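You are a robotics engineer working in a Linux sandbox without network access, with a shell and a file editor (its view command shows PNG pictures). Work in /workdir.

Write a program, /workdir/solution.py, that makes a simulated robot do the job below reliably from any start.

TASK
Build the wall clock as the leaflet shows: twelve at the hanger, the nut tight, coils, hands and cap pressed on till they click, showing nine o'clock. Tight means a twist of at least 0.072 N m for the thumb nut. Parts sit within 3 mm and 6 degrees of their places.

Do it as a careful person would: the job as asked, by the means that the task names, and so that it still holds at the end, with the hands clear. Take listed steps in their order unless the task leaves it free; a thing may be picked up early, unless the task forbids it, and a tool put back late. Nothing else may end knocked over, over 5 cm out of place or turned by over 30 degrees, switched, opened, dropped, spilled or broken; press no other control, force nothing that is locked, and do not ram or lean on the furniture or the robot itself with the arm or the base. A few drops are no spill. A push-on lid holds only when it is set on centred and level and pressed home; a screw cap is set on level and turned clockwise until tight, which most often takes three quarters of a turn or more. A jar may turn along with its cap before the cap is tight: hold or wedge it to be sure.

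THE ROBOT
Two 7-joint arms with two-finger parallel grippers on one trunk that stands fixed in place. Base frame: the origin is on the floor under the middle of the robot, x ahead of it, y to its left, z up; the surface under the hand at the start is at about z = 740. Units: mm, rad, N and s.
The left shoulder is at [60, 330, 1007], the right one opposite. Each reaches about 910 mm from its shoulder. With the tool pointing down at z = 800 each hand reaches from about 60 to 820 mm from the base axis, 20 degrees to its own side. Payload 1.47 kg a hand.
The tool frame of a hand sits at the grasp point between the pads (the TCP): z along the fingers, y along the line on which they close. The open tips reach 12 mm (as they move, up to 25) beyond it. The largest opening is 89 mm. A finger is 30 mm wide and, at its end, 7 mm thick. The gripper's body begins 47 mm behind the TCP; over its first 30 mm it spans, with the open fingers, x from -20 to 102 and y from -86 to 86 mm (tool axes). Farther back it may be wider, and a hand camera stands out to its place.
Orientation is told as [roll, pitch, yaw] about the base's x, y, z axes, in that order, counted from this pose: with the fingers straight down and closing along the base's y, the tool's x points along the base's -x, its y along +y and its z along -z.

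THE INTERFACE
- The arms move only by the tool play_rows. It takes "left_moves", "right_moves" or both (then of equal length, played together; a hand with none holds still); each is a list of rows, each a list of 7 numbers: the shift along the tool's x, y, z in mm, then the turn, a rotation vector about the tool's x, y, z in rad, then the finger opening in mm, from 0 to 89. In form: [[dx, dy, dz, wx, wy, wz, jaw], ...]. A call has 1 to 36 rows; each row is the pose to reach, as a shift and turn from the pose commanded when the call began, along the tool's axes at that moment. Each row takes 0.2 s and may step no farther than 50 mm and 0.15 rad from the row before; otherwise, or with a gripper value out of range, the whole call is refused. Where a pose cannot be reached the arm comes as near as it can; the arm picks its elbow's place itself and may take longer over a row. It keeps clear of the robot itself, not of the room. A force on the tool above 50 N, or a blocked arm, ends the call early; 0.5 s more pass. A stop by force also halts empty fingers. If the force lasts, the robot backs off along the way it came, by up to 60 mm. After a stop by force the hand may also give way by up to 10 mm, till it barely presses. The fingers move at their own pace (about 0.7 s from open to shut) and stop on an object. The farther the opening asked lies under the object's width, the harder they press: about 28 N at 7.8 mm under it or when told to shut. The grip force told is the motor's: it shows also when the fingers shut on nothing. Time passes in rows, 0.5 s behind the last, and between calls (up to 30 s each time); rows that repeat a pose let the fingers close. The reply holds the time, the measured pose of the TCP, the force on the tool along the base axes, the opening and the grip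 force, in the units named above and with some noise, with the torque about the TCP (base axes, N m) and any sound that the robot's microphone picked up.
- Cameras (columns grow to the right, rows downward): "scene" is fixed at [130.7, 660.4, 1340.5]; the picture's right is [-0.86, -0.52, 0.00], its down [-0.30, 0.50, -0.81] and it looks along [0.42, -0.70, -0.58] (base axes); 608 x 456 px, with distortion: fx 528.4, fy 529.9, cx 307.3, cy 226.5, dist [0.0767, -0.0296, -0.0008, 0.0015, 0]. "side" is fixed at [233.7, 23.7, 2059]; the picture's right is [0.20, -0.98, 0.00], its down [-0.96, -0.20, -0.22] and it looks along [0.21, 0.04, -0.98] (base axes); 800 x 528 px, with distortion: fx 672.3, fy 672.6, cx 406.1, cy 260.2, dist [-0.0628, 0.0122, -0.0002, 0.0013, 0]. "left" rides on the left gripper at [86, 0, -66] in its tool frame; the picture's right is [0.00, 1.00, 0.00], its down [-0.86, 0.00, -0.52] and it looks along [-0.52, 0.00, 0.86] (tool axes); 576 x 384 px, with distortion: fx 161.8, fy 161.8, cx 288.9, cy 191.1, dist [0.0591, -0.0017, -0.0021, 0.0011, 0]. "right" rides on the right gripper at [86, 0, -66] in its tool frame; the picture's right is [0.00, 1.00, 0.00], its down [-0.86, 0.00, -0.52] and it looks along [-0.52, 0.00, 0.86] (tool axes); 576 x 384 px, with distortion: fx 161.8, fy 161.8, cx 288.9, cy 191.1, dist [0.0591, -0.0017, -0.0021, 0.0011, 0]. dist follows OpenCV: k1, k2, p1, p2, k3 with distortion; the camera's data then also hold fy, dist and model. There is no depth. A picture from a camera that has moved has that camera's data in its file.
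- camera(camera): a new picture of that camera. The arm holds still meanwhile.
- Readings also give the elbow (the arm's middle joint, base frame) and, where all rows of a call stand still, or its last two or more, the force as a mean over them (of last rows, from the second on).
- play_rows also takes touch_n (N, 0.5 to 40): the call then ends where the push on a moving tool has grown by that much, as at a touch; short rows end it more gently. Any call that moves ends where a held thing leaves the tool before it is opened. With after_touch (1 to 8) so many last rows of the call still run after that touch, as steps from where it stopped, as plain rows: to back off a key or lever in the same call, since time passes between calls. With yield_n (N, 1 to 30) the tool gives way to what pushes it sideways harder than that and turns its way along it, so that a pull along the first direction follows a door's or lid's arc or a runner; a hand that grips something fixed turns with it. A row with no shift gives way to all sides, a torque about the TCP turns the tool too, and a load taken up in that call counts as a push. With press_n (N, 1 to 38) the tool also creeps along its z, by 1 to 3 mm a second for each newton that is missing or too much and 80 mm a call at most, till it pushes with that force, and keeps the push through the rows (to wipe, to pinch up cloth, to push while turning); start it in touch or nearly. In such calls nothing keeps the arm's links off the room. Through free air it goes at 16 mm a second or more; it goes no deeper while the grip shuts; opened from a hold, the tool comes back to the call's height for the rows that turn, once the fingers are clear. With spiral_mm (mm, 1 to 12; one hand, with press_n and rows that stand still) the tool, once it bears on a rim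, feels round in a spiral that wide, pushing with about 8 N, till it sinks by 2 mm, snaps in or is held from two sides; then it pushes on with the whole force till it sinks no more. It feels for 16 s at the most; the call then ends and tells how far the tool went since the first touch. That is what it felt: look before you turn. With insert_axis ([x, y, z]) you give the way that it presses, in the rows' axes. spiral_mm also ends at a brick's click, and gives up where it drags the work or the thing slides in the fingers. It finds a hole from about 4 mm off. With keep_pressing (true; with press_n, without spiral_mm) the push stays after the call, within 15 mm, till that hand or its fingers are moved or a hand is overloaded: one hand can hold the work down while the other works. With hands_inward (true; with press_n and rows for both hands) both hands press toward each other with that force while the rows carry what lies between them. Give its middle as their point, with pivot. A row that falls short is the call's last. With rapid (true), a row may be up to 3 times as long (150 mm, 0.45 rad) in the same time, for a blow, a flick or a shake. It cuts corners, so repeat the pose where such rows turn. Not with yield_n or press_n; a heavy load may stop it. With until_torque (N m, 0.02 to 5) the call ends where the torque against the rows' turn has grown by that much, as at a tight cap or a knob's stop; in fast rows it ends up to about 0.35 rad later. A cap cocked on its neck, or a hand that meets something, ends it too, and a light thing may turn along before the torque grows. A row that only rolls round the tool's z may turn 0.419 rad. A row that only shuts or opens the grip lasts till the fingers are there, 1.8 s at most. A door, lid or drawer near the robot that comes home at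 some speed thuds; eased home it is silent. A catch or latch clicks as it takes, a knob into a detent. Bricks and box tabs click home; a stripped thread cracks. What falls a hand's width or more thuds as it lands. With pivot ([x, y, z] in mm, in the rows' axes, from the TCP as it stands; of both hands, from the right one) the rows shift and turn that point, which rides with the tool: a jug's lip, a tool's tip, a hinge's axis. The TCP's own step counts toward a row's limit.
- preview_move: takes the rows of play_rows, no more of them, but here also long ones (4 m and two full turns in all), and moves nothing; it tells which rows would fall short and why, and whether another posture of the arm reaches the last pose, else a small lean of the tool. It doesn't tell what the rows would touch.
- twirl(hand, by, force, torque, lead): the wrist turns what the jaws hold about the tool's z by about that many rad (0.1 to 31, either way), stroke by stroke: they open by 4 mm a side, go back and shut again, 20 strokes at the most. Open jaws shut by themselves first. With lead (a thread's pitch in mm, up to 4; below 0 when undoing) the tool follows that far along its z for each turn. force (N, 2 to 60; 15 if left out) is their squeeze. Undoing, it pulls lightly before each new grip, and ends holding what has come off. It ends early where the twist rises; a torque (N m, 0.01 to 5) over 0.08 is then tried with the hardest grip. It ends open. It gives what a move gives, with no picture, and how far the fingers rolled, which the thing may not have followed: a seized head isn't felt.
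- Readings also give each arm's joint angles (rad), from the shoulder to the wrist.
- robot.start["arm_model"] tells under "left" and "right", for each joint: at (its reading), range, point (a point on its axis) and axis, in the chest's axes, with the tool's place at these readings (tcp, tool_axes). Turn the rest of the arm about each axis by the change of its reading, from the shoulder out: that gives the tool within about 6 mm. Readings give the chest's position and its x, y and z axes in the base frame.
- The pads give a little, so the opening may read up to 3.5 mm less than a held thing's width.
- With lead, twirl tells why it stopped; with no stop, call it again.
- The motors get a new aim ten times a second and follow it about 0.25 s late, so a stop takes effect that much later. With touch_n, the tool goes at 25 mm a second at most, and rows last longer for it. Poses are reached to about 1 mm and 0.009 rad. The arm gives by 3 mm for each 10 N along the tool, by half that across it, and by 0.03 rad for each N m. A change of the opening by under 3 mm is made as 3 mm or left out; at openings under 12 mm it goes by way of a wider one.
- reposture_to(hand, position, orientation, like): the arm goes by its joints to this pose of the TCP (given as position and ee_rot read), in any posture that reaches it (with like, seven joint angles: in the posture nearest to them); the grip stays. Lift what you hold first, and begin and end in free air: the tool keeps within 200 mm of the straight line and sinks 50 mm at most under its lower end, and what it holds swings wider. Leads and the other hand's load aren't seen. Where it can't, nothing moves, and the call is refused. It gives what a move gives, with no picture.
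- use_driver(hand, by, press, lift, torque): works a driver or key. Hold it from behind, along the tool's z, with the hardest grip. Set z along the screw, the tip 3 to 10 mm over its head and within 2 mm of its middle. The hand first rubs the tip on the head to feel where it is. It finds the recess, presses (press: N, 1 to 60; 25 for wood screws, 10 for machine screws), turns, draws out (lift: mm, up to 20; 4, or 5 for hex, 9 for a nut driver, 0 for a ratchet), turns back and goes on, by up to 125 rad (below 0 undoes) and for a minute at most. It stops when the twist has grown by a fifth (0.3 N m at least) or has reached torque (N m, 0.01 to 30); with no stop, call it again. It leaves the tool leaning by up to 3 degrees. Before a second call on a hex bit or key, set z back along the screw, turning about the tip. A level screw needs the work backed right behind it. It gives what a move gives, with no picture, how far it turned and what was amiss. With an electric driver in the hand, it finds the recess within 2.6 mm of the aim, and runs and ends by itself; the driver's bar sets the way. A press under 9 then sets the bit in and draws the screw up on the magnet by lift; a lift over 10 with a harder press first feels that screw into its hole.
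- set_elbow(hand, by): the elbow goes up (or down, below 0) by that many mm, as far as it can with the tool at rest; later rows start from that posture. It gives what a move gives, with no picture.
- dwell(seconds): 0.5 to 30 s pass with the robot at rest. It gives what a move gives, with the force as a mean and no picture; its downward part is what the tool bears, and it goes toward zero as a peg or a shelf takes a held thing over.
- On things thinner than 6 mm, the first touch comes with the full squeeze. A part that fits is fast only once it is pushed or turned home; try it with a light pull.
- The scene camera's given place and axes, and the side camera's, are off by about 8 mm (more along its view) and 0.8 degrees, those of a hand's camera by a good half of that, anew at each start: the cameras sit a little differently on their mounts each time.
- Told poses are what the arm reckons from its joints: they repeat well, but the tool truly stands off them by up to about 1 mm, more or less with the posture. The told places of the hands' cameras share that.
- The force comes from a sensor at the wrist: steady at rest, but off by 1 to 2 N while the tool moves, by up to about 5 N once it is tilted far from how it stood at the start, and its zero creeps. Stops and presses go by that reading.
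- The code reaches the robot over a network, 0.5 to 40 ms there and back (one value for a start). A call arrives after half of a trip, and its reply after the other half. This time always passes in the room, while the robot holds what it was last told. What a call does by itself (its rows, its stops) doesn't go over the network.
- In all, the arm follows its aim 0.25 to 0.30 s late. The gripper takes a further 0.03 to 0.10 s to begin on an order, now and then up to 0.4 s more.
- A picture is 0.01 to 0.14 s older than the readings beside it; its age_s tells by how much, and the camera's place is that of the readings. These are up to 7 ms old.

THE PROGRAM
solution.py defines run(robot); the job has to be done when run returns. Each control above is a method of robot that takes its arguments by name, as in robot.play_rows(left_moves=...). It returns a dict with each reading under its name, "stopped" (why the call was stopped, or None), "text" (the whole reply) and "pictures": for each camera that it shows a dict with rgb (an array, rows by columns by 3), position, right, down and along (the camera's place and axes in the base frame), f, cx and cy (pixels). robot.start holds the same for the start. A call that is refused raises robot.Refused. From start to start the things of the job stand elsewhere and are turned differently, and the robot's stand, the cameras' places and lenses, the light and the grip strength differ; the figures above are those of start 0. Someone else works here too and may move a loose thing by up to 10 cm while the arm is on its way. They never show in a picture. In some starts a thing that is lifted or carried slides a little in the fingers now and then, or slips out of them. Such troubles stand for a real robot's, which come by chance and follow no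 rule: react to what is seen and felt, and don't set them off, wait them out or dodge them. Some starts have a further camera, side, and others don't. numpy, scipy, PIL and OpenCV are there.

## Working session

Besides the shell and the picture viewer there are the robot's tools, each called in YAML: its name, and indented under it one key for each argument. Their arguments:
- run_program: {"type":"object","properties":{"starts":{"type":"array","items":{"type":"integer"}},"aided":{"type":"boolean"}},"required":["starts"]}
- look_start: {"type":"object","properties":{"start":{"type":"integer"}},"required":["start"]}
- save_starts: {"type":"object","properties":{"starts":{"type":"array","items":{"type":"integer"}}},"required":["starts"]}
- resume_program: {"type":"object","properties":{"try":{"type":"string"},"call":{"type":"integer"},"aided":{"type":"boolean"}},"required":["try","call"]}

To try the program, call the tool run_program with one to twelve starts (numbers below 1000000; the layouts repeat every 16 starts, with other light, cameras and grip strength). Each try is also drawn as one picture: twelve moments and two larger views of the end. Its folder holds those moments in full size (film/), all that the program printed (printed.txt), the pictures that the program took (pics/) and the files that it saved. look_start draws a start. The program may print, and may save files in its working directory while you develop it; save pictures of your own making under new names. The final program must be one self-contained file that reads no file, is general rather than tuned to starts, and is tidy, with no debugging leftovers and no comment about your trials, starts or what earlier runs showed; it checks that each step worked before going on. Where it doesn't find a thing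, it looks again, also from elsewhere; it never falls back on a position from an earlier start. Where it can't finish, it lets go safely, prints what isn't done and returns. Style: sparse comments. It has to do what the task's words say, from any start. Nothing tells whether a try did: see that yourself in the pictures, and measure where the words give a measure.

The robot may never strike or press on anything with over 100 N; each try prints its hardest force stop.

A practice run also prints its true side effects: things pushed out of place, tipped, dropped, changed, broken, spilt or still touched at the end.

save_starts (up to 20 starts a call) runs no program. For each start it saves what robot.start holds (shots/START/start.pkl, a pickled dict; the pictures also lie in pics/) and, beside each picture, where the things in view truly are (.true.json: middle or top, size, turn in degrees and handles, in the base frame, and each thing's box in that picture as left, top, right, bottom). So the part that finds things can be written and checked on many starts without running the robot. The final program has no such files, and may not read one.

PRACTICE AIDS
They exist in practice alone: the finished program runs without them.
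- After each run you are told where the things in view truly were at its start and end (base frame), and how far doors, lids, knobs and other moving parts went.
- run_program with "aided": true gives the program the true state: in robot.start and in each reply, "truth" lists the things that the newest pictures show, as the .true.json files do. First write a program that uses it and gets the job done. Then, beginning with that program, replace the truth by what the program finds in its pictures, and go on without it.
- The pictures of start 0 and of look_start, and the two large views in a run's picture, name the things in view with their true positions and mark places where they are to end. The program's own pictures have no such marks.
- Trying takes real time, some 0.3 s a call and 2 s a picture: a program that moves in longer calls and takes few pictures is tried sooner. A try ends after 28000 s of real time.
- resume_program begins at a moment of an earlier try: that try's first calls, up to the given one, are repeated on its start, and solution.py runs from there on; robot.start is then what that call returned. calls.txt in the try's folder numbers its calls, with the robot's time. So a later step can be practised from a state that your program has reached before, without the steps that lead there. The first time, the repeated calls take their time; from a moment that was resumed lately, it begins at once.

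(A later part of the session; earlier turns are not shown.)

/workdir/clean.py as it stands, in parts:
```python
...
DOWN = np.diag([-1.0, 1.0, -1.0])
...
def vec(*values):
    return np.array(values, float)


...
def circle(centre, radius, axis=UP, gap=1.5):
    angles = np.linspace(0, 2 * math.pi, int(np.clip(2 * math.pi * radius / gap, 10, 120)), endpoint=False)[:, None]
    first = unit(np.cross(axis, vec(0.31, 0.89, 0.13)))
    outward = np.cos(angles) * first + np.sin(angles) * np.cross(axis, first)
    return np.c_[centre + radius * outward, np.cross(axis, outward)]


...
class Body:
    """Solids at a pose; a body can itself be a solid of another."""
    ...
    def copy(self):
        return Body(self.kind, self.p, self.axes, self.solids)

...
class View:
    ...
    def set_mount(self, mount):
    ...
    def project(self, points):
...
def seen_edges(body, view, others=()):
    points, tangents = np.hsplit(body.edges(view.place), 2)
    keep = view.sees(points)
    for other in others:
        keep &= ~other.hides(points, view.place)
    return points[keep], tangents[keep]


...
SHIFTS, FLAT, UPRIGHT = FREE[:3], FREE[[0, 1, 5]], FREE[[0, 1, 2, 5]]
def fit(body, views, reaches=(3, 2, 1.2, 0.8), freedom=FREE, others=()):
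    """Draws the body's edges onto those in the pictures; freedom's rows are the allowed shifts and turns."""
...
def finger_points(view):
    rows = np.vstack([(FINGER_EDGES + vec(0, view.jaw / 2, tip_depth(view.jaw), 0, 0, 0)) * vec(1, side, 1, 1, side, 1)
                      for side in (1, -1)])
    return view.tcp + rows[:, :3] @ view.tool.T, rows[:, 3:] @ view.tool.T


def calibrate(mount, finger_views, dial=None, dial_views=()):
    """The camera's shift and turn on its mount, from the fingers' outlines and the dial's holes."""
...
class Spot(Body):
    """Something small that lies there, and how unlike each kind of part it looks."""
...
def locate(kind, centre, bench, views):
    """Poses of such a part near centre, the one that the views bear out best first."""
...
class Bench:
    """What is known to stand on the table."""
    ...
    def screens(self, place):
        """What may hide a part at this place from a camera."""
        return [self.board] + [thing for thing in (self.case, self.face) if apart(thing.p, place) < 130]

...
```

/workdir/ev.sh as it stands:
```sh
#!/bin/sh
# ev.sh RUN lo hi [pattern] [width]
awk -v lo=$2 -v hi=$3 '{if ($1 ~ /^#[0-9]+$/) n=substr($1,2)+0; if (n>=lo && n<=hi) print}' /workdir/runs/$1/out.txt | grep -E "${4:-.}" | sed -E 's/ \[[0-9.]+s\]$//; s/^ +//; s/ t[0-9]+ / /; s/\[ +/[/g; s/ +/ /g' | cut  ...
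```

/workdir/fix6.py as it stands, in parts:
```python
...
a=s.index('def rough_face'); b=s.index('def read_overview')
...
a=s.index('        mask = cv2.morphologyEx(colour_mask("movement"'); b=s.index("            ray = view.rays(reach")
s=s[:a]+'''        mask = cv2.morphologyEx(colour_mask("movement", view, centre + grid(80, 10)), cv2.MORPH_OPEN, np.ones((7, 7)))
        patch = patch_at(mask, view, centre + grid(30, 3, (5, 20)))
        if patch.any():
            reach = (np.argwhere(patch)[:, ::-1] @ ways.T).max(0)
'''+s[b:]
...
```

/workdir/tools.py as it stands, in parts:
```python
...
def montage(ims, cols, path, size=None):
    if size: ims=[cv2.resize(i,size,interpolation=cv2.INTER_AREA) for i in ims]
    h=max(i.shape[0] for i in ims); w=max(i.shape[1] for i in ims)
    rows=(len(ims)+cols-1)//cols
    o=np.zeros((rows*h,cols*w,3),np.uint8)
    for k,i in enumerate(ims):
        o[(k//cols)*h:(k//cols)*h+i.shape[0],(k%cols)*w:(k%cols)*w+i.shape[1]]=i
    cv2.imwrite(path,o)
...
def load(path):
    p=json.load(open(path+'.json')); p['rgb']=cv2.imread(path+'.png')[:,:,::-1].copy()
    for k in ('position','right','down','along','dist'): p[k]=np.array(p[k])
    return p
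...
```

```bash
cd /workdir && ./ev.sh 049_start2001 440 745 'locate|examine|survey|Once|Stop' 210 | head -70; cat tools.py | head -70
```

```text
#442 locate minute p[657.1 -159.2 741.4] yaw 33.7 tilt 18 sc 0.30 | err [-1.5 1.5 -0.6] T18 dyaw -2.3
#442 examine minute at [660. -157. 740.] -> None
#460 survey cap(457,-81,752|1.2) cap(584,54,752|2.7) cap(618,70,752|2.2) cap(643,104,752|1.9) minute(659,-158,740|0.8) minute(678,-147,740|2.2)
#471 locate minute p[657.7 -159.6 741.7] yaw 34.3 tilt 21 sc 0.29 | err [-0.9 1.1 -0.4] T18 dyaw -1.7
#479 locate minute p[657.1 -159.8 741.2] yaw 33.7 tilt 18 sc 0.28 | err [-1.6 1. -0.8] T18 dyaw -2.3
#479 examine minute at [679. -148. 740.] -> None
#487 locate minute p[657.1 -160.1 741.1] yaw 33.6 tilt 18 sc 0.32 | err [-1.5 0.5 -0.8] T18 dyaw -2.4
#487 locate minute p[670.3 -139. 752. ] yaw -179.1 tilt 0 sc 0.13 | err [-23.7 11.7 4.5] T18 dyaw 144.9
#493 locate minute p[657. -159.8 740.8] yaw 34.1 tilt 17 sc 0.32 | err [-1.6 1.1 -1.3] T18 dyaw -1.9
#493 examine minute at [660. -158. 740.] -> None
#505 locate minute p[621.9 86.5 781.5] yaw 65.6 tilt 0 sc 0.21 | err [-43.8 255.7 34. ] T18 dyaw 29.6
#505 locate minute p[582.6 71. 781.5] yaw 21.7 tilt 0 sc 0.14 | err [-72.8 229.4 34. ] T18 dyaw -14.3
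#505 locate minute p[610. 53.7 752. ] yaw 41.1 tilt 0 sc 0.19 | err [-48.9 217.8 4.5] T18 dyaw 5.1
#513 locate minute p[584.3 67.8 781.5] yaw 29.9 tilt 0 sc 0.07 | err [-72.3 228.7 34. ] T18 dyaw -6.1
#513 examine minute at [619. 70. 752.] -> None
#545 survey cap(456,-81,752|1.3) cap(617,70,752|2.5) cap(642,172,752|2.7) cap(643,104,752|1.9) minute(660,-157,740|0.7)
#553 locate minute p[657.4 -159.6 741.9] yaw 34.1 tilt 19 sc 0.35 | err [-1.2 1.2 -0.1] T18 dyaw -1.9
#561 locate minute p[657.2 -159.5 741.4] yaw 33.9 tilt 18 sc 0.27 | err [-1.4 1.2 -0.6] T18 dyaw -2.1
#561 examine minute at [660. -158. 740.] -> None
#573 locate minute p[597.4 76.2 764.5] yaw 38.1 tilt 35 sc 0.43 | err [-63.6 239.6 22.9] T18 dyaw 2.1
#581 locate minute p[571.4 65.7 781.5] yaw 20.5 tilt 0 sc 0.15 | err [-83.8 223.7 34. ] T18 dyaw -15.5
#581 examine minute at [644. 104. 752.] -> None
#591 locate minute p[634.9 127.9 785.5] yaw 91.8 tilt 177 sc 0.23 | err [-39.9 298.9 31. ] T18 dyaw 55.8
#599 examine minute at [643. 172. 752.] -> None
#611 locate minute p[459.2 -125.9 752. ] yaw -0.5 tilt 0 sc 0.10 | err [-194.8 24.9 4.5] T18 dyaw -36.5
#611 locate minute p[454.8 -81.2 752. ] yaw 96.5 tilt 0 sc 0.18 | err [-221.5 89.7 4.5] T18 dyaw 60.5
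#617 locate minute p[459.1 -118.3 752. ] yaw 93.0 tilt 0 sc 0.09 | err [-216. 52.6 4.5] T18 dyaw 57.0
#617 locate minute p[454.7 -81.6 752. ] yaw -89.3 tilt 0 sc 0.21 | err [-219. 49.4 4.5] T18 dyaw -125.3
#617 examine minute at [457. -82. 752.] -> None
#625 locate minute p[600. 81.3 765.2] yaw 42.9 tilt 134 sc 0.32 | err [-58. 243.9 18.4] T18 dyaw 6.9
#625 locate minute p[582.4 70.3 781.5] yaw 22.1 tilt 0 sc 0.15 | err [-73.1 228.8 34. ] T18 dyaw -13.9
#625 locate minute p[610.8 54.6 752. ] yaw 40.7 tilt 0 sc 0.17 | err [-48. 218.6 4.5] T18 dyaw 4.7
#633 locate minute p[591.9 72.2 781.5] yaw 34.3 tilt 0 sc 0.11 | err [-65.6 234.4 34. ] T18 dyaw -1.7
#633 examine minute at [618. 70. 752.] -> None
#665 survey cap(457,-81,752|1.3) cap(617,69,752|2.5) cap(642,172,752|2.5) cap(643,104,752|1.9) minute(660,-157,740|0.8)
#673 locate minute p[657.4 -159.2 741.9] yaw 33.8 tilt 18 sc 0.32 | err [-1.2 1.5 -0.2] T18 dyaw -2.2
#681 locate minute p[657.3 -159.3 741.5] yaw 33.8 tilt 18 sc 0.28 | err [-1.4 1.5 -0.5] T18 dyaw -2.2
#681 examine minute at [660. -158. 740.] -> None
#693 locate minute p[596.2 70.7 756.3] yaw 37.6 tilt 88 sc 0.17 | err [-64.1 236.7 5.5] T18 dyaw 1.6
#699 locate minute p[633.4 113.4 777.6] yaw -129.8 tilt 146 sc 0.20 | err [-51.9 247.7 24.2] T18 dyaw -165.8
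#699 examine minute at [644. 104. 752.] -> None
#707 examine minute at [643. 173. 752.] -> None
#717 locate minute p[454.7 -81.2 752. ] yaw 96.8 tilt 0 sc 0.18 | err [-221.6 89.7 4.5] T18 dyaw 60.8
#723 locate minute p[455.1 -83.7 752. ] yaw -89.7 tilt 0 sc 0.18 | err [-218.8 47.3 4.5] T18 dyaw -125.7
#723 examine minute at [457. -82. 752.] -> None
#731 locate minute p[610.3 86.5 774.2] yaw 40.6 tilt 32 sc 0.18 | err [-49.8 251.8 27.3] T18 dyaw 4.6
#739 locate minute p[588.8 70. 781.5] yaw 33.2 tilt 0 sc 0.10 | err [-68.5 232. 34. ] T18 dyaw -2.8
#739 examine minute at [618. 70. 752.] -> None
Stopped, as no minute hand was found. Not done: minute hand, cap
import cv2, numpy as np, pickle, json
def montage(ims, cols, path, size=None):
    if size: ims=[cv2.resize(i,size,interpolation=cv2.INTER_AREA) for i in ims]
    h=max(i.shape[0] for i in ims); w=max(i.shape[1] for i in ims)
    rows=(len(ims)+cols-1)//cols
    o=np.zeros((rows*h,cols*w,3),np.uint8)
    for k,i in enumerate(ims):
        o[(k//cols)*h:(k//cols)*h+i.shape[0],(k%cols)*w:(k%cols)*w+i.shape[1]]=i
    cv2.imwrite(path,o)
from lib0 import *
def load(path):
    p=json.load(open(path+'.json')); p['rgb']=cv2.imread(path+'.png')[:,:,::-1].copy()
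    for k in ('position','right','down','along','dist'): p[k]=np.array(p[k])
    return p
def rectify(pic,o,ex,ey,w,h,s):
    u,v=np.meshgrid(np.arange(w*s)/s,np.arange(h*s)/s)
    P=np.array(o)+u[...,None]*np.array(ex)+v[...,None]*np.array(ey)
    uv=project(pic,P).astype(np.float32)
    return cv2.remap(pic['rgb'],uv[...,0],uv[...,1],cv2.INTER_CUBIC)[:,:,::-1]
def top(p,c,z,half,s,grid=10):
    im=rectify(p,[c[0]+half,c[1]+half,z],[0,-1,0],[-1,0,0],2*half,2*half,s).copy()
    if grid:
        for k in range(-(half//grid)*grid,half+1,grid):
            t=int((half+k)*s)
            for l in range(-(half//grid)*grid,half+1,grid):
                cv2.circle(im,(t,int((half+l)*s)),1,(255,0,0) if k and l else (0,0,255),-1)
    return im
```

```bash
cd /workdir && cat p4_arm.py; cat p3_view.py | sed -n 95,170p
```

```text
TABLE, BOARD_TOP, LOOSE_TOP, SHAFT_TOP = 740.0, 752.0, 770.0, 809.0
PARKED = {"left": vec(300, 380, 1000), "right": vec(270, -330, 1220)}
# How far the tool may lean, in degrees; the right arm has a wall beside it.
STEEPEST = {"left": 90, "right": 37}
NAMES = {"movement": "movement", "case": "case", "face": "face", "dial": "face", "coil": "coil", "nut": "nut",
         "hour": "hour hand", "minute": "minute hand", "cap": "cap"}


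class Trouble(Exception):
    """A step went wrong in a way that another attempt may mend."""


class Unfinished(Exception):
    """The job can't go on."""


class Arm:
    def __init__(self, robot, side):
        self.robot, self.side = robot, side
        self.chain = Chain(robot.start, side)
        self.shoulder = self.chain.points[0]
        self.mount, self.finger_views, self.balked = np.zeros(6), [], []
        self.jaw, self.held, self.held_width, self.fastened = 89.0, None, 0.0, False
        self.read(robot.start)

    def listen(self, text):
        """A part snaps as it goes home and pops as it comes off again."""
        home, off = max(text.rfind("snap"), text.rfind("rose to the torque")), text.rfind("pop")
        if home != off:
            self.fastened = home > off

    def read(self, reply, path=None):
        """Takes in a reply. Rows count from the commanded pose, so that is tracked beside the reached one."""
        self.stopped, text = reply.get("stopped"), reply.get("text", "")
        self.listen(text)
        self.p = np.array(reply[self.side + "_position"], float)
        self.axes = Rotation.from_euler("xyz", reply[self.side + "_ee_rot"]).as_matrix() @ DOWN
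        self.width = reply[self.side + "_gripper_width"]
        self.q = np.array(reply[self.side + "_joint angles"], float)
        aim = None
        if path and "out of reach" not in text and "now the measured" not in text:
            aim = path[-1]
            if self.stopped:
                fine = [pose for a, b in zip(path, path[1:]) for pose in straight(a, b, 0.25)]
                aim = min(fine, key=lambda pose: np.linalg.norm(pose[0] - self.p))
        if aim is None or np.linalg.norm(aim[0] - self.p) > 2.5:
            self.aim, self.aim_axes, self.doubt = self.p, self.axes, 1.0
        elif np.linalg.norm(aim[0] - path[0][0]) > 0.3 or len(path) == 1:
            share = self.doubt / (self.doubt + 1)
            self.aim = aim[0] + share * (self.p - aim[0])
            self.aim_axes = spin(share * spin_of(self.axes @ aim[1].T)) @ aim[1]
            self.doubt = share + 0.03
        else:
            self.aim, self.aim_axes = aim
        if self.held and (self.width < self.held_width - 2.5 or "left the tool" in text):
            raise Trouble(f"the {NAMES[self.held.kind]} slipped in the fingers")
        return text

    def play(self, poses, jaw=None, **options):
        self.jaw = self.jaw if jaw is None else float(np.clip(jaw, 0, 89))
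        rows = [[*map(float, self.aim_axes.T @ (p - self.aim)), *map(float, spin_of(self.aim_axes.T @ axes)), self.jaw]
                for p, axes in poses]
        path = None if "press_n" in options else [(self.aim, self.aim_axes)] + poses
        self.read(self.robot.play_rows(**{self.side + "_moves": rows}, **options), path)

    def follow(self, poses, jaw=None, **options):
        while poses:
            turns = [np.linalg.norm(spin_of(self.aim_axes.T @ axes)) for _, axes in poses[:36]]
            count = next((k for k, turn in enumerate(turns) if turn > 2.8), len(turns))
            self.play(poses[:count], jaw, **options)
            if self.stopped or count == len(poses):
                return
            poses = straight((self.aim, self.aim_axes), poses[count]) + poses[count + 1:]

    def move(self, p=None, axes=None, jaw=None, step=40.0, hold=0, **options):
        goal = (self.aim if p is None else p, self.aim_axes if axes is None else axes)
        self.follow(straight((self.aim, self.aim_axes), goal, step) + [goal] * hold, jaw, **options)

    def lower(self, p, slow=8.0, touch=4.0, step=1.2):
        """Goes straight to p, the last stretch slowly, unless something is touched; tells how far short it ended."""
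        start, way = (self.aim, self.aim_axes), p - self.aim
        near = (p - way * min(1, slow / (np.linalg.norm(way) + 1e-9)), self.aim_axes)
        self.follow(straight(start, near, 4.5) + straight(near, (p, self.aim_axes), step), touch_n=touch)
        return self.p[2] - p[2]

    def press(self, force):
        """Pushes down and eases off in steps, aiming a little toward the shoulder as the loaded arm stretches out."""
        way = self.aim_axes.T @ unit(0.36 * unit((self.shoulder - self.p) * vec(1, 1, 0)) - UP)
        for push in (force, 9.0, 2.0):
            self.move(hold=5, press_n=push, insert_axis=way.tolist())

    def grip(self, jaw):
        self.move(jaw=jaw, hold=2)

    @property
    def carried(self):
        return self.held.riding(self.p, self.axes)

    def perch(self, p, axes, height):
        """A reachable pose above the given one, drawn toward the shoulder where need be."""
        inward = unit((self.shoulder - p) * vec(1, 1, 0))
        for back in (0, 10, 20, 40, 70, 110, -30, -60):
            high = vec(p[0], p[1], max(p[2], height)) + back * inward
            q = self.chain.posture(high, axes)
            if q is not None:
                return high, q
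        return vec(p[0], p[1], max(p[2], height)), self.q

    def travel(self, p, axes, peaks, jaw=None):
        """Up, over by the joints so that the wrist never turns through its stop, and down; a load is kept low."""
        slant = math.acos(np.clip(-max(axes[2, 2], self.axes[2, 2]), -1, 1))
        spread, floor, hang, step = math.inf, SHAFT_TOP, 36.0, 40.0
        if self.held:
            skin = self.held.skin()
            extent = np.linalg.norm(skin[:, :2], axis=1).max()
            floor, step = LOOSE_TOP, 20.0
            hang = max(25, skin[:, 2].max()) + 8 + extent * (0.15 + math.sin(slant))
            spread = 55 + extent if slant < rad(20) else spread

        def level(place):
            return peaks[apart(peaks, place) < spread, 2].max(initial=floor) + hang + 25 * (slant > rad(36))

        first, q0 = self.perch(self.aim, self.aim_axes, level(self.aim))
        last, q1 = self.perch(p, axes, level(p))
        if abs(self.q[2]) > 0.45 or np.abs(self.q - q0)[[0, 4, 6]].max() > 0.9:
            self.move(first, step=20)
            with contextlib.suppress(self.robot.Refused):
                self.reposture(first + 50 * UP, self.aim_axes, q0)
            first = self.aim
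        poses = straight((self.aim, self.aim_axes), (first, self.aim_axes), 20)
        count = max(np.abs(q1 - q0).max() / 0.4, np.linalg.norm(last - first) / (step - 2))
        for share in np.linspace(0, 1, 2 + int(count))[1:-1]:
            points, _, tool = self.chain.forward(q0 + share * (q1 - q0))
            poses += straight(poses[-1], (vec(*points[7, :2], max(points[7, 2], level(points[7]))), tool), step)
        poses += straight(poses[-1], (last, axes), step) + [(last, axes)]
        self.follow(poses + straight(poses[-1], (p, axes), 20) + [(p, axes)] * 2, jaw)
        if not self.stopped and 2.5 < np.linalg.norm(self.p - p) < 25:
            self.move(p, axes, step=10, touch_n=6.0)
        if np.linalg.norm(self.p - p) > 25:
            self.balked.append(q1)
        if np.linalg.norm(self.p - p) > 4:
            raise Trouble(f"the {self.side} arm stopped short")

    def reposture(self, p, axes, q):
        angles = Rotation.from_matrix(axes @ DOWN).as_euler("xyz")
        reply = self.robot.reposture_to(hand=self.side, position=p.tolist(), orientation=angles.tolist(),
                                        like=q.tolist())
        self.doubt = 0.2
        self.read(reply, [(p, axes)])

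    def fold(self):
        pose = PARKED[self.side], tool_axes(0)
        self.reposture(*pose, self.chain.posture(*pose))

    def look(self):
        reply = self.robot.camera(camera=self.side)
        self.listen(reply.get("text", ""))
        return View(reply["pictures"][self.side], self.p, self.axes, self.width, self.mount)
        clear = peak * middle ** 2 / (middle ** 2 + FAINT ** 2)
        best = np.arange(len(points)), (clear * middle ** 0.3 * np.exp(-0.5 * (places / reach) ** 2)).argmax(1)
        return across * np.sign(scale)[:, None], places[best] / np.abs(scale), np.abs(scale), clear[best]


FINGER_EDGES = np.vstack([line((-14.4, 0.27, -20), (-14.4, 0.27, -7), 1), line((-10, 0.3, -1.15), (9, 0.3, -1.15), 1),
                          line((16, 3, -2.6), (16, 5.5, -2.6), 1), line((16, 6.8, -5), (16, 6.8, -13), 1)])


def edge_terms(view, points, tangents, reach):
    """Least-squares terms in pixels: the move of a point across its edge, the miss, and a weight."""
    across, offset, scale, clear = view.edge_offsets(points, tangents, reach)
    return across * scale[:, None], offset * scale, clear / (1 + (2 * offset * scale / reach) ** 2)


def seen_edges(body, view, others=()):
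    points, tangents = np.hsplit(body.edges(view.place), 2)
    keep = view.sees(points)
    for other in others:
        keep &= ~other.hides(points, view.place)
    return points[keep], tangents[keep]


FREE = np.eye(6)
SHIFTS, FLAT, UPRIGHT = FREE[:3], FREE[[0, 1, 5]], FREE[[0, 1, 2, 5]]


def fit(body, views, reaches=(3, 2, 1.2, 0.8), freedom=FREE, others=()):
    """Draws the body's edges onto those in the pictures; freedom's rows are the allowed shifts and turns."""
    for reach in reaches:
        middle = body.middle
        normal, push, agree, count = np.diag([1, 1, 1, 60, 60, 60]) * 0.5 / reach, np.zeros(6), 0.0, 1e-9
        for view in views:
            points, tangents = seen_edges(body, view, others)
            if len(points) > 3:
                across, miss, weight = edge_terms(view, points, tangents, reach)
                jac = np.c_[across, np.cross(points - middle, across)]
                normal, push = normal + jac.T @ (jac * weight[:, None]), push + jac.T @ (weight * miss)
                agree, count = agree + weight.sum(), count + len(points)
        step = freedom.T @ np.linalg.solve(freedom @ normal @ freedom.T, freedom @ push)
        body.axes = spin(step[3:]) @ body.axes
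        body.p = body.p + middle + step[:3] - body.middle
        body.score = agree / count
    return body


def finger_points(view):
    rows = np.vstack([(FINGER_EDGES + vec(0, view.jaw / 2, tip_depth(view.jaw), 0, 0, 0)) * vec(1, side, 1, 1, side, 1)
                      for side in (1, -1)])
    return view.tcp + rows[:, :3] @ view.tool.T, rows[:, 3:] @ view.tool.T


def calibrate(mount, finger_views, dial=None, dial_views=()):
    """The camera's shift and turn on its mount, from the fingers' outlines and the dial's holes."""
    level = dial.p[2] if dial else 0
    stiff = np.r_[[0.04] * 3, [1.2e4] * 3, 0, 0, 0.5, 0] + 1e-6
    for reach in ((8, 6, 4) if dial is None else ()) + (2.5, 2, 1.5, 1, 0.8):
        normal = np.diag(stiff)
        push = -stiff * np.r_[mount, 0, 0, dial.p[2] - level if dial else 0, 0]
        for view in [*finger_views, *dial_views]:
            view.set_mount(mount)
            on_dial = view in dial_views
            points, tangents = seen_edges(dial, view) if on_dial else finger_points(view)
            if len(points):
                across, miss, weight = edge_terms(view, points, tangents, reach)
                moved = np.c_[across, np.cross(points - dial.p, across)[:, 2]] if on_dial else np.zeros((len(miss), 4))
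                jac = np.c_[-across @ view.tool, -np.cross(points - view.place, across) @ view.tool, moved]
                weight = weight * (0.3 if on_dial else 1.0)
                normal, push = normal + jac.T @ (jac * weight[:, None]), push + jac.T @ (weight * miss)
        step = np.linalg.solve(normal, push)
        mount = mount + step[:6]
        if dial:
            dial.p, dial.axes = dial.p + step[6:9], spin(step[9] * UP) @ dial.axes
    return mount
```

```bash
cd /workdir && cat restore.py | head -50; sed -n 1,95p p3_view.py; sed -n 1,169p p2_shapes.py | grep -n "hour\|minute\|def clock_hand\|def hand" ; ls runs/049_start2001/c4[3-9]*.pkl runs/049_start2001/s4[2-9]*.pkl | xargs -n1 basename | tr '\n' ' '
```

```text
def restore(job, path):
    import pickle
    st = pickle.load(open(path, 'rb')); b = st['bench']; bench = job.bench
    def mk(x):
        if x is None: return None
        body = Body(x[0], x[1], x[2]); body.solids = body.solids + [mk(s) for s in x[3]]; return body
    bench.board, bench.case, bench.face, bench.movement = (mk(b[k]) for k in ('board', 'case', 'face', 'movement'))
    bench.face_on, bench.movement_in = b['face_on'], b['movement_in']
    for p, _, unlike in b['spots']:
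        s = Spot(p); s.unlike = unlike; bench.spots.append(s)
    for arm in job.arms: arm.mount = st['mounts'][arm.side]
    job.busy = job.left
FAINT = 0.04
TINTS = np.float32([[0.33, 0.33, 0.33], [0.8, 0, -0.8], [-0.4, 0.8, -0.4]])


def sample(image, pixels):
    flat = np.asarray(pixels, np.float32).reshape(-1, 2)
    padded = np.vstack([flat, np.zeros((-len(flat) % 512, 2), np.float32)]).reshape(-1, 512, 2)
    values = cv2.remap(image, padded, None, cv2.INTER_LINEAR, borderMode=cv2.BORDER_REPLICATE)
    return values.reshape(-1, *image.shape[2:])[:len(flat)].reshape(np.shape(pixels)[:-1] + image.shape[2:])


def finger_hulls(jaw):
    half, tip = jaw / 2, tip_depth(jaw)
    blocks = [(16.5, [(half - 0.5, tip), (half + 7.5, tip), (half - 0.5, tip - 40), (half + 7.5, tip - 40)]),
              (13, [(half + 7, tip - 12), (half + 13, tip - 14), (half + 3, tip - 42), (half + 15, tip - 42)]),
              (18, [(half + 2, tip - 36), (half + 16, tip - 34), (half + 24, tip - 58), (64, -70), (9, -70)]),
              (28, [(0, -46), (50, -46), (0, -70), (50, -70)])]
    return [vec(*[(x, side * y, z) for y, z in corners for x in (-width, width)])
            for side in (1, -1) for width, corners in blocks]


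class View:
    def __init__(self, picture, tcp, tool, jaw, mount):
        self.rgb = np.asarray(picture["rgb"])[..., :3].astype(np.float32)
        self.focal = vec(picture["f"], picture.get("fy", picture["f"]))
        self.centre = vec(picture["cx"], picture["cy"])
        self.dist = np.asarray(picture.get("dist", np.zeros(5)), float)
        self.tcp, self.tool, self.jaw = tcp, tool, jaw
        self.set_mount(mount)

    def set_mount(self, mount):
        self.place = self.tcp + self.tool @ (LENS_PLACE + mount[:3])
        self.axes = self.tool @ spin(mount[3:6]) @ LENS_AXES
        self.open = np.zeros(self.rgb.shape[:2], np.uint8)
        self.open[4:-4, 4:-4] = 1
        for hull in finger_hulls(self.jaw):
            pixels = cv2.convexHull(np.int32(self.project(self.tcp + hull @ self.tool.T) * 16))
            cv2.fillConvexPoly(self.open, pixels, 0, shift=4)

    def project(self, points):
        local = (points - self.place) @ self.axes
        depth = np.maximum(local[..., 2], 1e-3)
        x, y = np.clip(local[..., 0] / depth, -3, 3), np.clip(local[..., 1] / depth, -3, 3)
        k1, k2, p1, p2, k3 = self.dist
        r2 = np.minimum(x * x + y * y, 9.0)
        gain = 1 + r2 * (k1 + r2 * (k2 + r2 * k3))
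        u = x * gain + 2 * p1 * x * y + p2 * (r2 + 2 * x * x)
        v = y * gain + p1 * (r2 + 2 * y * y) + 2 * p2 * x * y
        return np.stack([u, v], -1) * self.focal + self.centre

    def rays(self, pixels):
        flat = (np.asarray(pixels, float).reshape(-1, 1, 2) - self.centre) / self.focal
        flat = cv2.undistortPointsIter(flat, np.eye(3), self.dist, None, None, (3, 30, 1e-7)).reshape(-1, 2)
        return unit(np.c_[flat, np.ones(len(flat))] @ self.axes.T).reshape(np.shape(pixels)[:-1] + (3,))

    def sees(self, points):
        """Whether points are in the picture and not behind a finger."""
        return sample(self.open, self.project(points)) > 0

    def colours(self, points):
        return sample(self.rgb, self.project(points))

    @cached_property
    def tensor(self):
        """Squared relative contrast by doubled direction, at twice the picture's size."""
        fine = cv2.GaussianBlur(cv2.resize(self.rgb, None, fx=2, fy=2, interpolation=cv2.INTER_CUBIC), (0, 0), 1.1)
        light = cv2.GaussianBlur(fine.mean(2), (0, 0), 6) + 20
        fine = cv2.transform(fine, TINTS)
        gx, gy = cv2.Sobel(fine, -1, 1, 0) / 4, cv2.Sobel(fine, -1, 0, 1) / 4
        return np.dstack([(gx * gx - gy * gy).sum(2), 2 * (gx * gy).sum(2)]) / light[..., None] ** 2

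    @cached_property
    def soft_tensor(self):
        size = np.linalg.norm(self.tensor, axis=-1, keepdims=True)
        return cv2.resize(cv2.GaussianBlur(self.tensor / (size + 4 * FAINT ** 2), (0, 0), 1.5), None, fx=0.5, fy=0.5)

    def edge_normals(self, points, tangents):
        pixels = self.project(points)
        along = unit(self.project(points + 0.3 * tangents) - pixels + 1e-9)
        x, y = along[:, 1], -along[:, 0]
        return pixels, np.c_[x, y], np.c_[x * x - y * y, 2 * x * y]

    def edge_offsets(self, points, tangents, reach):
        """For each model edge point: the way across the edge, how far along it the picture's edge lies
        (mm), the pixels per mm, and how clear that edge is (0 to 1)."""
        across = unit(np.cross(points - self.place, tangents))
        pixels, normal, twice = self.edge_normals(points, tangents)
        scale = ((self.project(points + 0.3 * across) - pixels) * normal).sum(-1) / 0.3
        steps = np.arange(-math.ceil(reach * 3) - 1, math.ceil(reach * 3) + 2) / 2
        tensor = sample(self.tensor, 2 * (pixels[:, None] + steps[:, None] * normal[:, None]) + 0.5)
        energy = np.sqrt(np.maximum((tensor * twice[:, None]).sum(-1), 0))
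        before, middle, after = energy[:, :-2], energy[:, 1:-1], energy[:, 2:]
        peak = (middle > before) & (middle >= after)
        places = steps[1:-1] + 0.25 * (after - before) / np.maximum(2 * middle - before - after, 1e-9) * peak
        clear = peak * middle ** 2 / (middle ** 2 + FAINT ** 2)
157:    "hour": [Tube(6.8, 0, 6.3, 2.6), pointer(2.3, 24, 30.3, 3.2)],
158:    "minute": [Tube(5.8, 0, 6.3, 1.7), pointer(2.25, 37, 45, 3.4)],
164:MIDDLES = {"movement": vec(-8, 0, 8), "coil": vec(0, 0, 5), "nut": vec(0, 0, 4), "hour": vec(7, 0, 3),
165:           "minute": vec(14, 0, 3), "cap": vec(0, 0, 5)}
166:POINTING = {"hour": math.pi / 2, "minute": 0.0}
c430.pkl c432.pkl c434.pkl c438.pkl c440.pkl c442.pkl c444.pkl c446.pkl c448.pkl c452.pkl c454.pkl c458.pkl c460.pkl c465.pkl c467.pkl c469.pkl c471.pkl c475.pkl c477.pkl c479.pkl c481.pkl c483.pkl c485.pkl c487.pkl c489.pkl c491.pkl c493.pkl c497.pkl c499.pkl s424.pkl s442.pkl s460.pkl s479.pkl s493.pkl 
```

```bash
cd /workdir && cat > q1.py <<'EOF'
import pickle, glob, sys, importlib
from clean import *
from tools import montage
np.set_printoptions(precision=2, suppress=True, linewidth=200)
def state(path):
    st = pickle.load(open(path, 'rb')); b = st['bench']; bench = Bench()
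    def mk(x):
        if x is None: return None
        body = Body(x[0], x[1], x[2]); body.solids = body.solids + [mk(s) for s in x[3]]; return body
    bench.board, bench.case, bench.face, bench.movement = (mk(b[k]) for k in ('board', 'case', 'face', 'movement'))
    bench.face_on, bench.movement_in = b['face_on'], b['movement_in']
    for p, _, unlike in b['spots']:
        s = Spot(p); s.unlike = unlike; bench.spots.append(s)
    return bench, st['mounts']
def view(path, mounts):
    c = pickle.load(open(path, 'rb')); side = list(c['pictures'])[0]
    axes = Rotation.from_euler('xyz', c[side + '_ee_rot']).as_matrix() @ DOWN
    v = View(c['pictures'][side], np.array(c[side + '_position']), axes, c[side + '_gripper_width'], mounts[side]); v.c = c
    return v
def crop(v, centre, bodies=(), half=45, s=4, others=()):
    u = v.project(centre).astype(int); im = cv2.copyMakeBorder(v.rgb, 200, 200, 200, 200, 0)
    im = im[u[1] + 200 - half:u[1] + 200 + half, u[0] + 200 - half:u[0] + 200 + half]
    im = cv2.resize(np.uint8(im), None, fx=s, fy=s, interpolation=cv2.INTER_CUBIC)[:, :, ::-1].copy()
    for b in bodies:
        for p in v.project(seen_edges(b, v, others)[0]):
            q = ((p - u + half + .5) * s).astype(int); cv2.circle(im, tuple(map(int, q)), 1, (0, 255, 255), -1)
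    return im
EOF
cat > q2.py <<'EOF'
from q1 import *
R='runs/049_start2001/'
bench, mounts = state(R+'s442.pkl')
vs=[view(R+'c%03d.pkl'%n, mounts) for n in (428,430,432,434,438,440,442) if glob.glob(R+'c%03d.pkl'%n)]
print([v.c['tag'] for v in vs])
b=locate('minute', vec(660,-157,740), bench, vs)[0]
print(b.p,b.score)
for v in vs:
    print('%.2f'%fit(b.copy(),[v],(0.8,),SHIFTS[:1]*1e-9+0,bench.screens(b.p)).score, end=' ')
montage([crop(v,b.middle,half=48) for v in vs[:4]]+[crop(v,b.middle,[b],half=48,others=bench.screens(b.p)) for v in vs[:4]],4,'v/a.png')
EOF
python3 q2.py
```

```text
[('examine', 'minute', 424), ('examine', 'minute', 424), ('examine', 'minute', 424), ('examine', 'minute', 424), ('examine', 'minute', 424), ('examine', 'minute', 424), ('examine', 'minute', 424)]
[ 657.09 -159.23  741.39] 0.3001877130591109
0.40 0.06 0.27 0.15 0.09 0.16 0.08 
```

View /workdir/v/a.png

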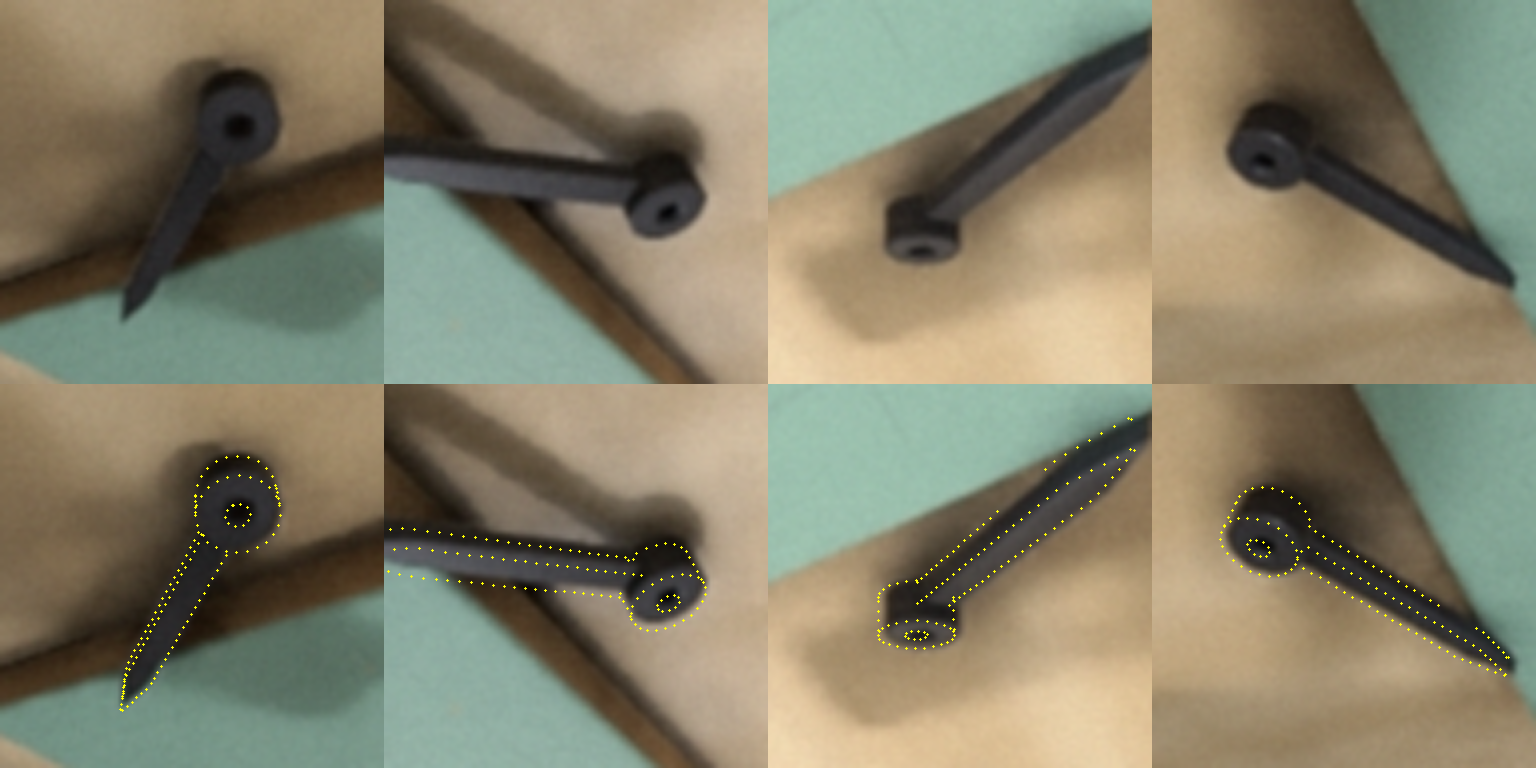

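```bash
cd /workdir && cat > q3.py <<'EOF'
from q1 import *
R='runs/049_start2001/'
bench, mounts = state(R+'s442.pkl')
print({k:(m*[1,1,1,100,100,100]) for k,m in mounts.items()})
cs=sorted(glob.glob(R+'c*.pkl'))[:8]
al=[view(c,mounts) for c in cs]
print([(c[-8:],list(v.c['pictures'])[0],round(v.jaw)) for c,v in zip(cs,al)])
fv=[v for v in al if list(v.c['pictures'])[0]=='right'][:2]
ims=[]
for v in fv:
    s=3; im=cv2.resize(np.uint8(v.rgb[200:384,140:440]),None,fx=s,fy=s,interpolation=cv2.INTER_CUBIC)[:,:,::-1].copy()
    for p in v.project(finger_points(v)[0]): cv2.circle(im,tuple(map(int,(p-(140,200)+.5)*s)),1,(0,255,255),-1)
    ims.append(im)
montage(ims,2,'v/a.png')
vs=[view(R+'c%03d.pkl'%n, mounts) for n in (428,430,432,434,438,440,442)]
b=locate('minute', vec(660,-157,740), bench, vs)[0]
m=mounts['right']
for i in range(3):
    m=calibrate(m,fv,b,vs)
    for v in vs: v.set_mount(m)
    fit(b,vs,(1.5,1,0.8)); print(m*[1,1,1,100,100,100], b.p, b.score)
EOF
python3 q3.py; for r in runs/049*; do grep -m1 prepare $r/out.txt | cut -c1-200; done
```

```text
{'left': array([ 6.51, -4.28, -3.56,  0.7 ,  0.16, -0.2 ]), 'right': array([-4.1 , -3.28,  7.49, -0.06,  0.32,  0.44])}
[('c004.pkl', 'left', 89), ('c006.pkl', 'left', 89), ('c012.pkl', 'right', 89), ('c014.pkl', 'right', 30), ('c019.pkl', 'left', 89), ('c021.pkl', 'left', 30), ('c024.pkl', 'left', 89), ('c026.pkl', 'left', 89)]
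[-3.73 -4.83  8.2  -0.73 -0.49 -0.63] [ 657.72 -159.58  740.47] 0.40079758124467585
[-3.71 -5.27  8.25 -0.97 -0.52 -0.89] [ 657.79 -159.68  740.45] 0.411405735998604
[-3.7  -5.31  8.27 -0.99 -0.54 -0.91] [ 657.8  -159.7   740.45] 0.4120295607393455
  #48 t98 prepare mounts [-1.31  1.14 -0.93 -0.09  0.27 -0.  ] [-0.89 -1.76 -1.9  -0.    0.03 -0.01] [7.4s]
  #48 t100 prepare mounts [ 1.85  4.24 -2.49 -0.27  0.26 -0.29] [-1.67 -3.35 -4.07 -0.3  -0.36 -0.02] [7.3s]
  #48 t98 prepare mounts [ 0.95  1.24  2.69 -0.19 -0.07  0.16] [ 1.81  4.86 -3.3   0.17 -0.16 -0.23] [7.4s]
  #48 t98 prepare mounts [ 6.51 -4.28 -3.56  0.7   0.16 -0.2 ] [-4.1  -3.28  7.49 -0.06  0.32  0.44] [7.3s]
  #48 t96 prepare mounts [ 1.16 -3.04  4.06 -0.29 -0.26  0.24] [ 1.46 -2.92 -2.65 -0.27 -0.27  0.22] [7.3s]
```

View /workdir/v/a.png

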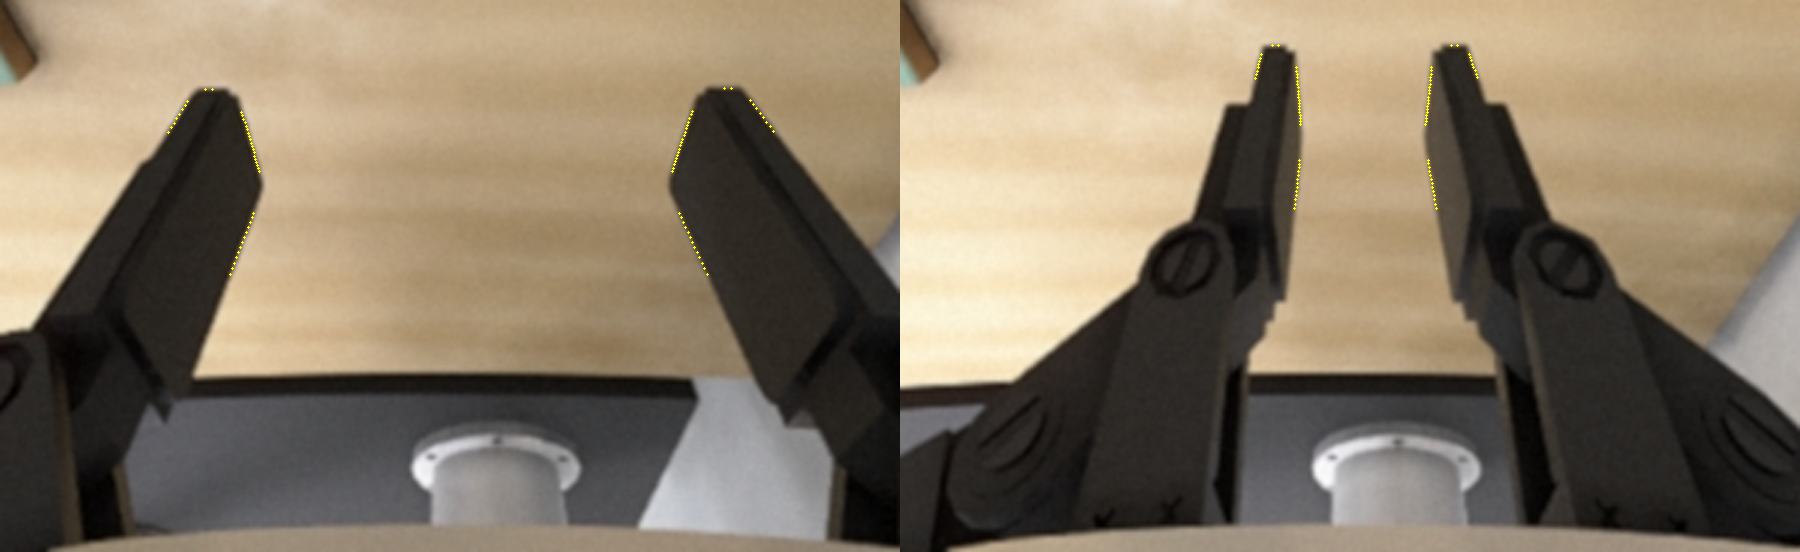

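```bash
cd /workdir && cat runs/048_start3012/printed.txt | head -12; cat runs/048_start3012/pics/998_left.json 2>/dev/null | head -c 600; ls runs/048_start3012/pics | grep -c png; python3 - <<'EOF'
import json,glob,numpy as np
R='runs/048_start3012/'
calls={int(l.split()[0]):l.split() for l in open(R+'calls.txt')}
fs=sorted(glob.glob(R+'pics/*.json'), key=lambda n:int(n.split('/')[-1].split('_')[0]))
out=[]
for f in fs:
    n=int(f.split('/')[-1].split('_')[0])
    if n<690 or 'true' in f: continue
    j=json.load(open(f)); p=np.array(j['position']); a=np.array(j['along']); t=p+a*(755-p[2])/a[2]
    out.append('%d%s(%d,%d,%d)'%(n,f.split('_')[-1][0],*t[:2],p[2]))
print(' '.join(out))
EOF
```

```text
Once more, as the face slipped in the fingers
Once more, as the coil slipped in the fingers
Once more, as the nut slipped in the fingers
Once more, as the minute hand slipped in the fingers
Once more, as the cap slipped in the fingers
Once more, as the fingers can't get at the cap
Stopped, as no cap was found. Not done: cap
{"position": [478.2, 323.3, 870.1], "right": [0.8405, 0.5418, -0.0035], "down": [0.4661, -0.7198, 0.5143], "along": [0.2761, -0.4339, -0.8576], "f": 161.8, "cx": 288.9, "cy": 191.1, "fy": 161.8, "dist": [0.0591, -0.0017, -0.0021, 0.0011, 0], "model": "radial", "age_s": 0.117}392
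696l(571,53,868) 698l(472,173,867) 701l(627,199,867) 703l(627,199,867) 705l(473,173,868) 707l(571,51,868) 709l(525,-161,813) 711l(520,-151,843) 713l(525,-145,843) 715l(536,-151,814) 717l(533,-147,814) 719l(518,-152,842) 721l(525,-165,814) 733l(534,-163,814) 735l(514,-151,870) 737l(533,-203,857) 739l(527,-194,843) 743l(542,-146,815) 745l(528,-150,843) 747l(535,-164,815) 758l(533,-135,856) 767l(572,51,868) 769l(473,173,867) 772l(627,197,868) 774l(572,52,869) 778l(591,12,870) 780l(583,56,869) 784l(577,59,869) 786l(557,119,951) 788l(348,9,951) 790l(348,-190,952) 792l(652,-30,952) 796r(426,-72,951) 800r(567,56,952) 802r(607,-73,952) 806l(517,265,870) 810l(546,231,870) 812l(544,224,870) 814l(520,269,855) 817l(459,230,855) 819l(490,255,855) 821l(474,244,869) 823l(642,90,870) 825l(638,49,870) 829l(635,31,869) 831l(640,29,855) 835l(590,77,869) 837l(624,71,869) 839l(616,76,870) 843l(661,200,869) 845l(679,199,870) 847l(611,229,870) 849l(636,174,869) 853l(688,161,855) 856l(648,175,869) 858l(659,198,870) 862l(558,119,952) 864l(348,10,951) 866l(348,-189,951) 868l(653,-29,952) 870l(364,220,951) 872l(613,289,951) 874l(403,429,951) 876l(603,449,951) 880r(427,-71,951) 884r(567,56,951) 886r(607,-73,951) 888r(323,-162,952) 890r(512,137,952) 894l(548,20,855) 896l(459,66,855) 900l(544,163,855) 903l(602,71,855) 905l(478,227,870) 907l(486,172,855) 909l(495,237,869) 911l(479,246,870) 913l(474,241,869) 915l(489,253,855) 917l(459,229,855) 920l(628,199,868) 922l(472,174,868) 924l(572,52,868) 926l(589,71,869) 928l(636,49,870) 930l(634,31,870) 932l(640,29,855) 936l(590,77,869) 938l(624,70,870) 941l(616,76,869) 945l(558,119,951) 947l(348,9,952) 949l(347,-190,951) 951l(652,-30,952) 955r(427,-72,952) 959r(567,57,951) 961r(607,-72,951) 965l(436,225,870) 969l(464,208,855) 971l(448,201,855) 973l(449,183,870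) 975l(637,175,870) 977l(613,227,870) 979l(679,200,870) 983l(660,200,869) 985l(658,198,869) 987l(648,174,869) 989l(688,161,855) 992l(517,270,856) 994l(542,223,870) 996l(543,230,870) 998l(515,265,870) 1000l(474,242,870) 1002l(490,254,855) 1004l(459,230,856) 1006l(558,119,951) 1008l(348,9,952) 1010l(347,-190,951) 1012l(653,-30,952) 1014l(362,218,952) 1016l(612,289,952) 1018l(403,429,952) 1020l(602,449,952) 1024r(427,-72,951) 1028r(567,57,951) 1030r(607,-72,952) 1032r(323,-162,952) 1034r(512,137,952) 1038l(549,20,856) 1040l(459,67,855) 1045l(470,139,855) 1047l(602,71,855) 1049l(478,227,870) 1051l(486,171,855) 1053l(495,237,869) 1055l(479,246,870) 1057l(473,241,869) 1059l(489,253,855) 1061l(458,229,855) 1063l(639,28,855) 1067l(634,30,870) 1069l(637,48,870) 1073l(589,70,870) 1075l(517,265,869) 1077l(545,231,869) 1079l(580,223,855) 1081l(519,269,855) 1083l(459,230,855) 1085l(490,255,855) 1087l(474,243,870) 1089l(661,197,870) 1091l(679,197,869) 1094l(622,152,870) 1096l(636,172,869) 1100l(687,161,855) 1102l(647,175,870) 1104l(658,199,869) 1108l(558,119,951) 1110l(348,10,951) 1112l(347,-190,951) 1114l(653,-31,951) 1116l(364,220,952) 1118l(613,289,952) 1120l(404,429,952) 1122l(604,449,952) 1126r(427,-72,952) 1130r(567,56,951) 1132r(607,-73,951) 1134r(322,-162,952) 1136r(512,137,952) 1140l(549,19,855) 1142l(458,66,855) 1146l(470,140,854) 1148l(603,71,856) 1150l(639,29,855) 1155l(634,30,870) 1157l(637,48,870) 1161l(589,70,869) 1163l(516,264,870) 1165l(545,230,869) 1167l(543,223,870) 1169l(518,269,854) 1171l(459,230,856) 1173l(490,254,855) 1175l(474,243,870) 1177l(660,196,870) 1179l(679,197,870) 1181l(621,153,869) 1183l(636,171,870) 1187l(689,157,855) 1189l(648,172,870) 1191l(661,195,870)
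```

```bash
cd /workdir && python3 - <<'EOF'
import cv2
from tools import montage
ims=[]
for n in (733,758,767,778,786,788,790,806,864,866,870,872):
    im=cv2.imread(f'runs/048_start3012/pics/{n}_left.png'); cv2.putText(im,str(n),(5,22),0,0.7,(0,255,255),2); ims.append(im[:300])
montage(ims,3,'v/a.png')
EOF
awk '$1>=700 && $1<=735' runs/048_start3012/calls.txt | awk '{printf "%s:%s:%s ", $1,$2,substr($4,1,4)}'
```

```text
700:1692.6:play 701:1693.8:play 702:1695.2:play 703:1696.5:play 704:1701.1:play 705:1701.1:came 706:1706.1:play 707:1706.1:came 708:1711.1:play 709:1711.1:came 710:1714.6:play 711:1714.6:came 712:1715.6:play 713:1717.0:repo 714:1721.4:play 715:1721.4:came 716:1725.9:play 717:1726.0:came 718:1726.9:play 719:1728.3:repo 720:1732.5:play 721:1732.5:came 722:1736.2:play 723:1736.2:came 724:1739.2:play 725:1739.2:came 726:1742.0:play 727:1742.0:came 728:1745.6:play 729:1745.6:came 730:1750.6:play 731:1752.2:repo 732:1756.2:play 733:1756.2:came 734:1757.0:play 735:1758.4:repo 
```

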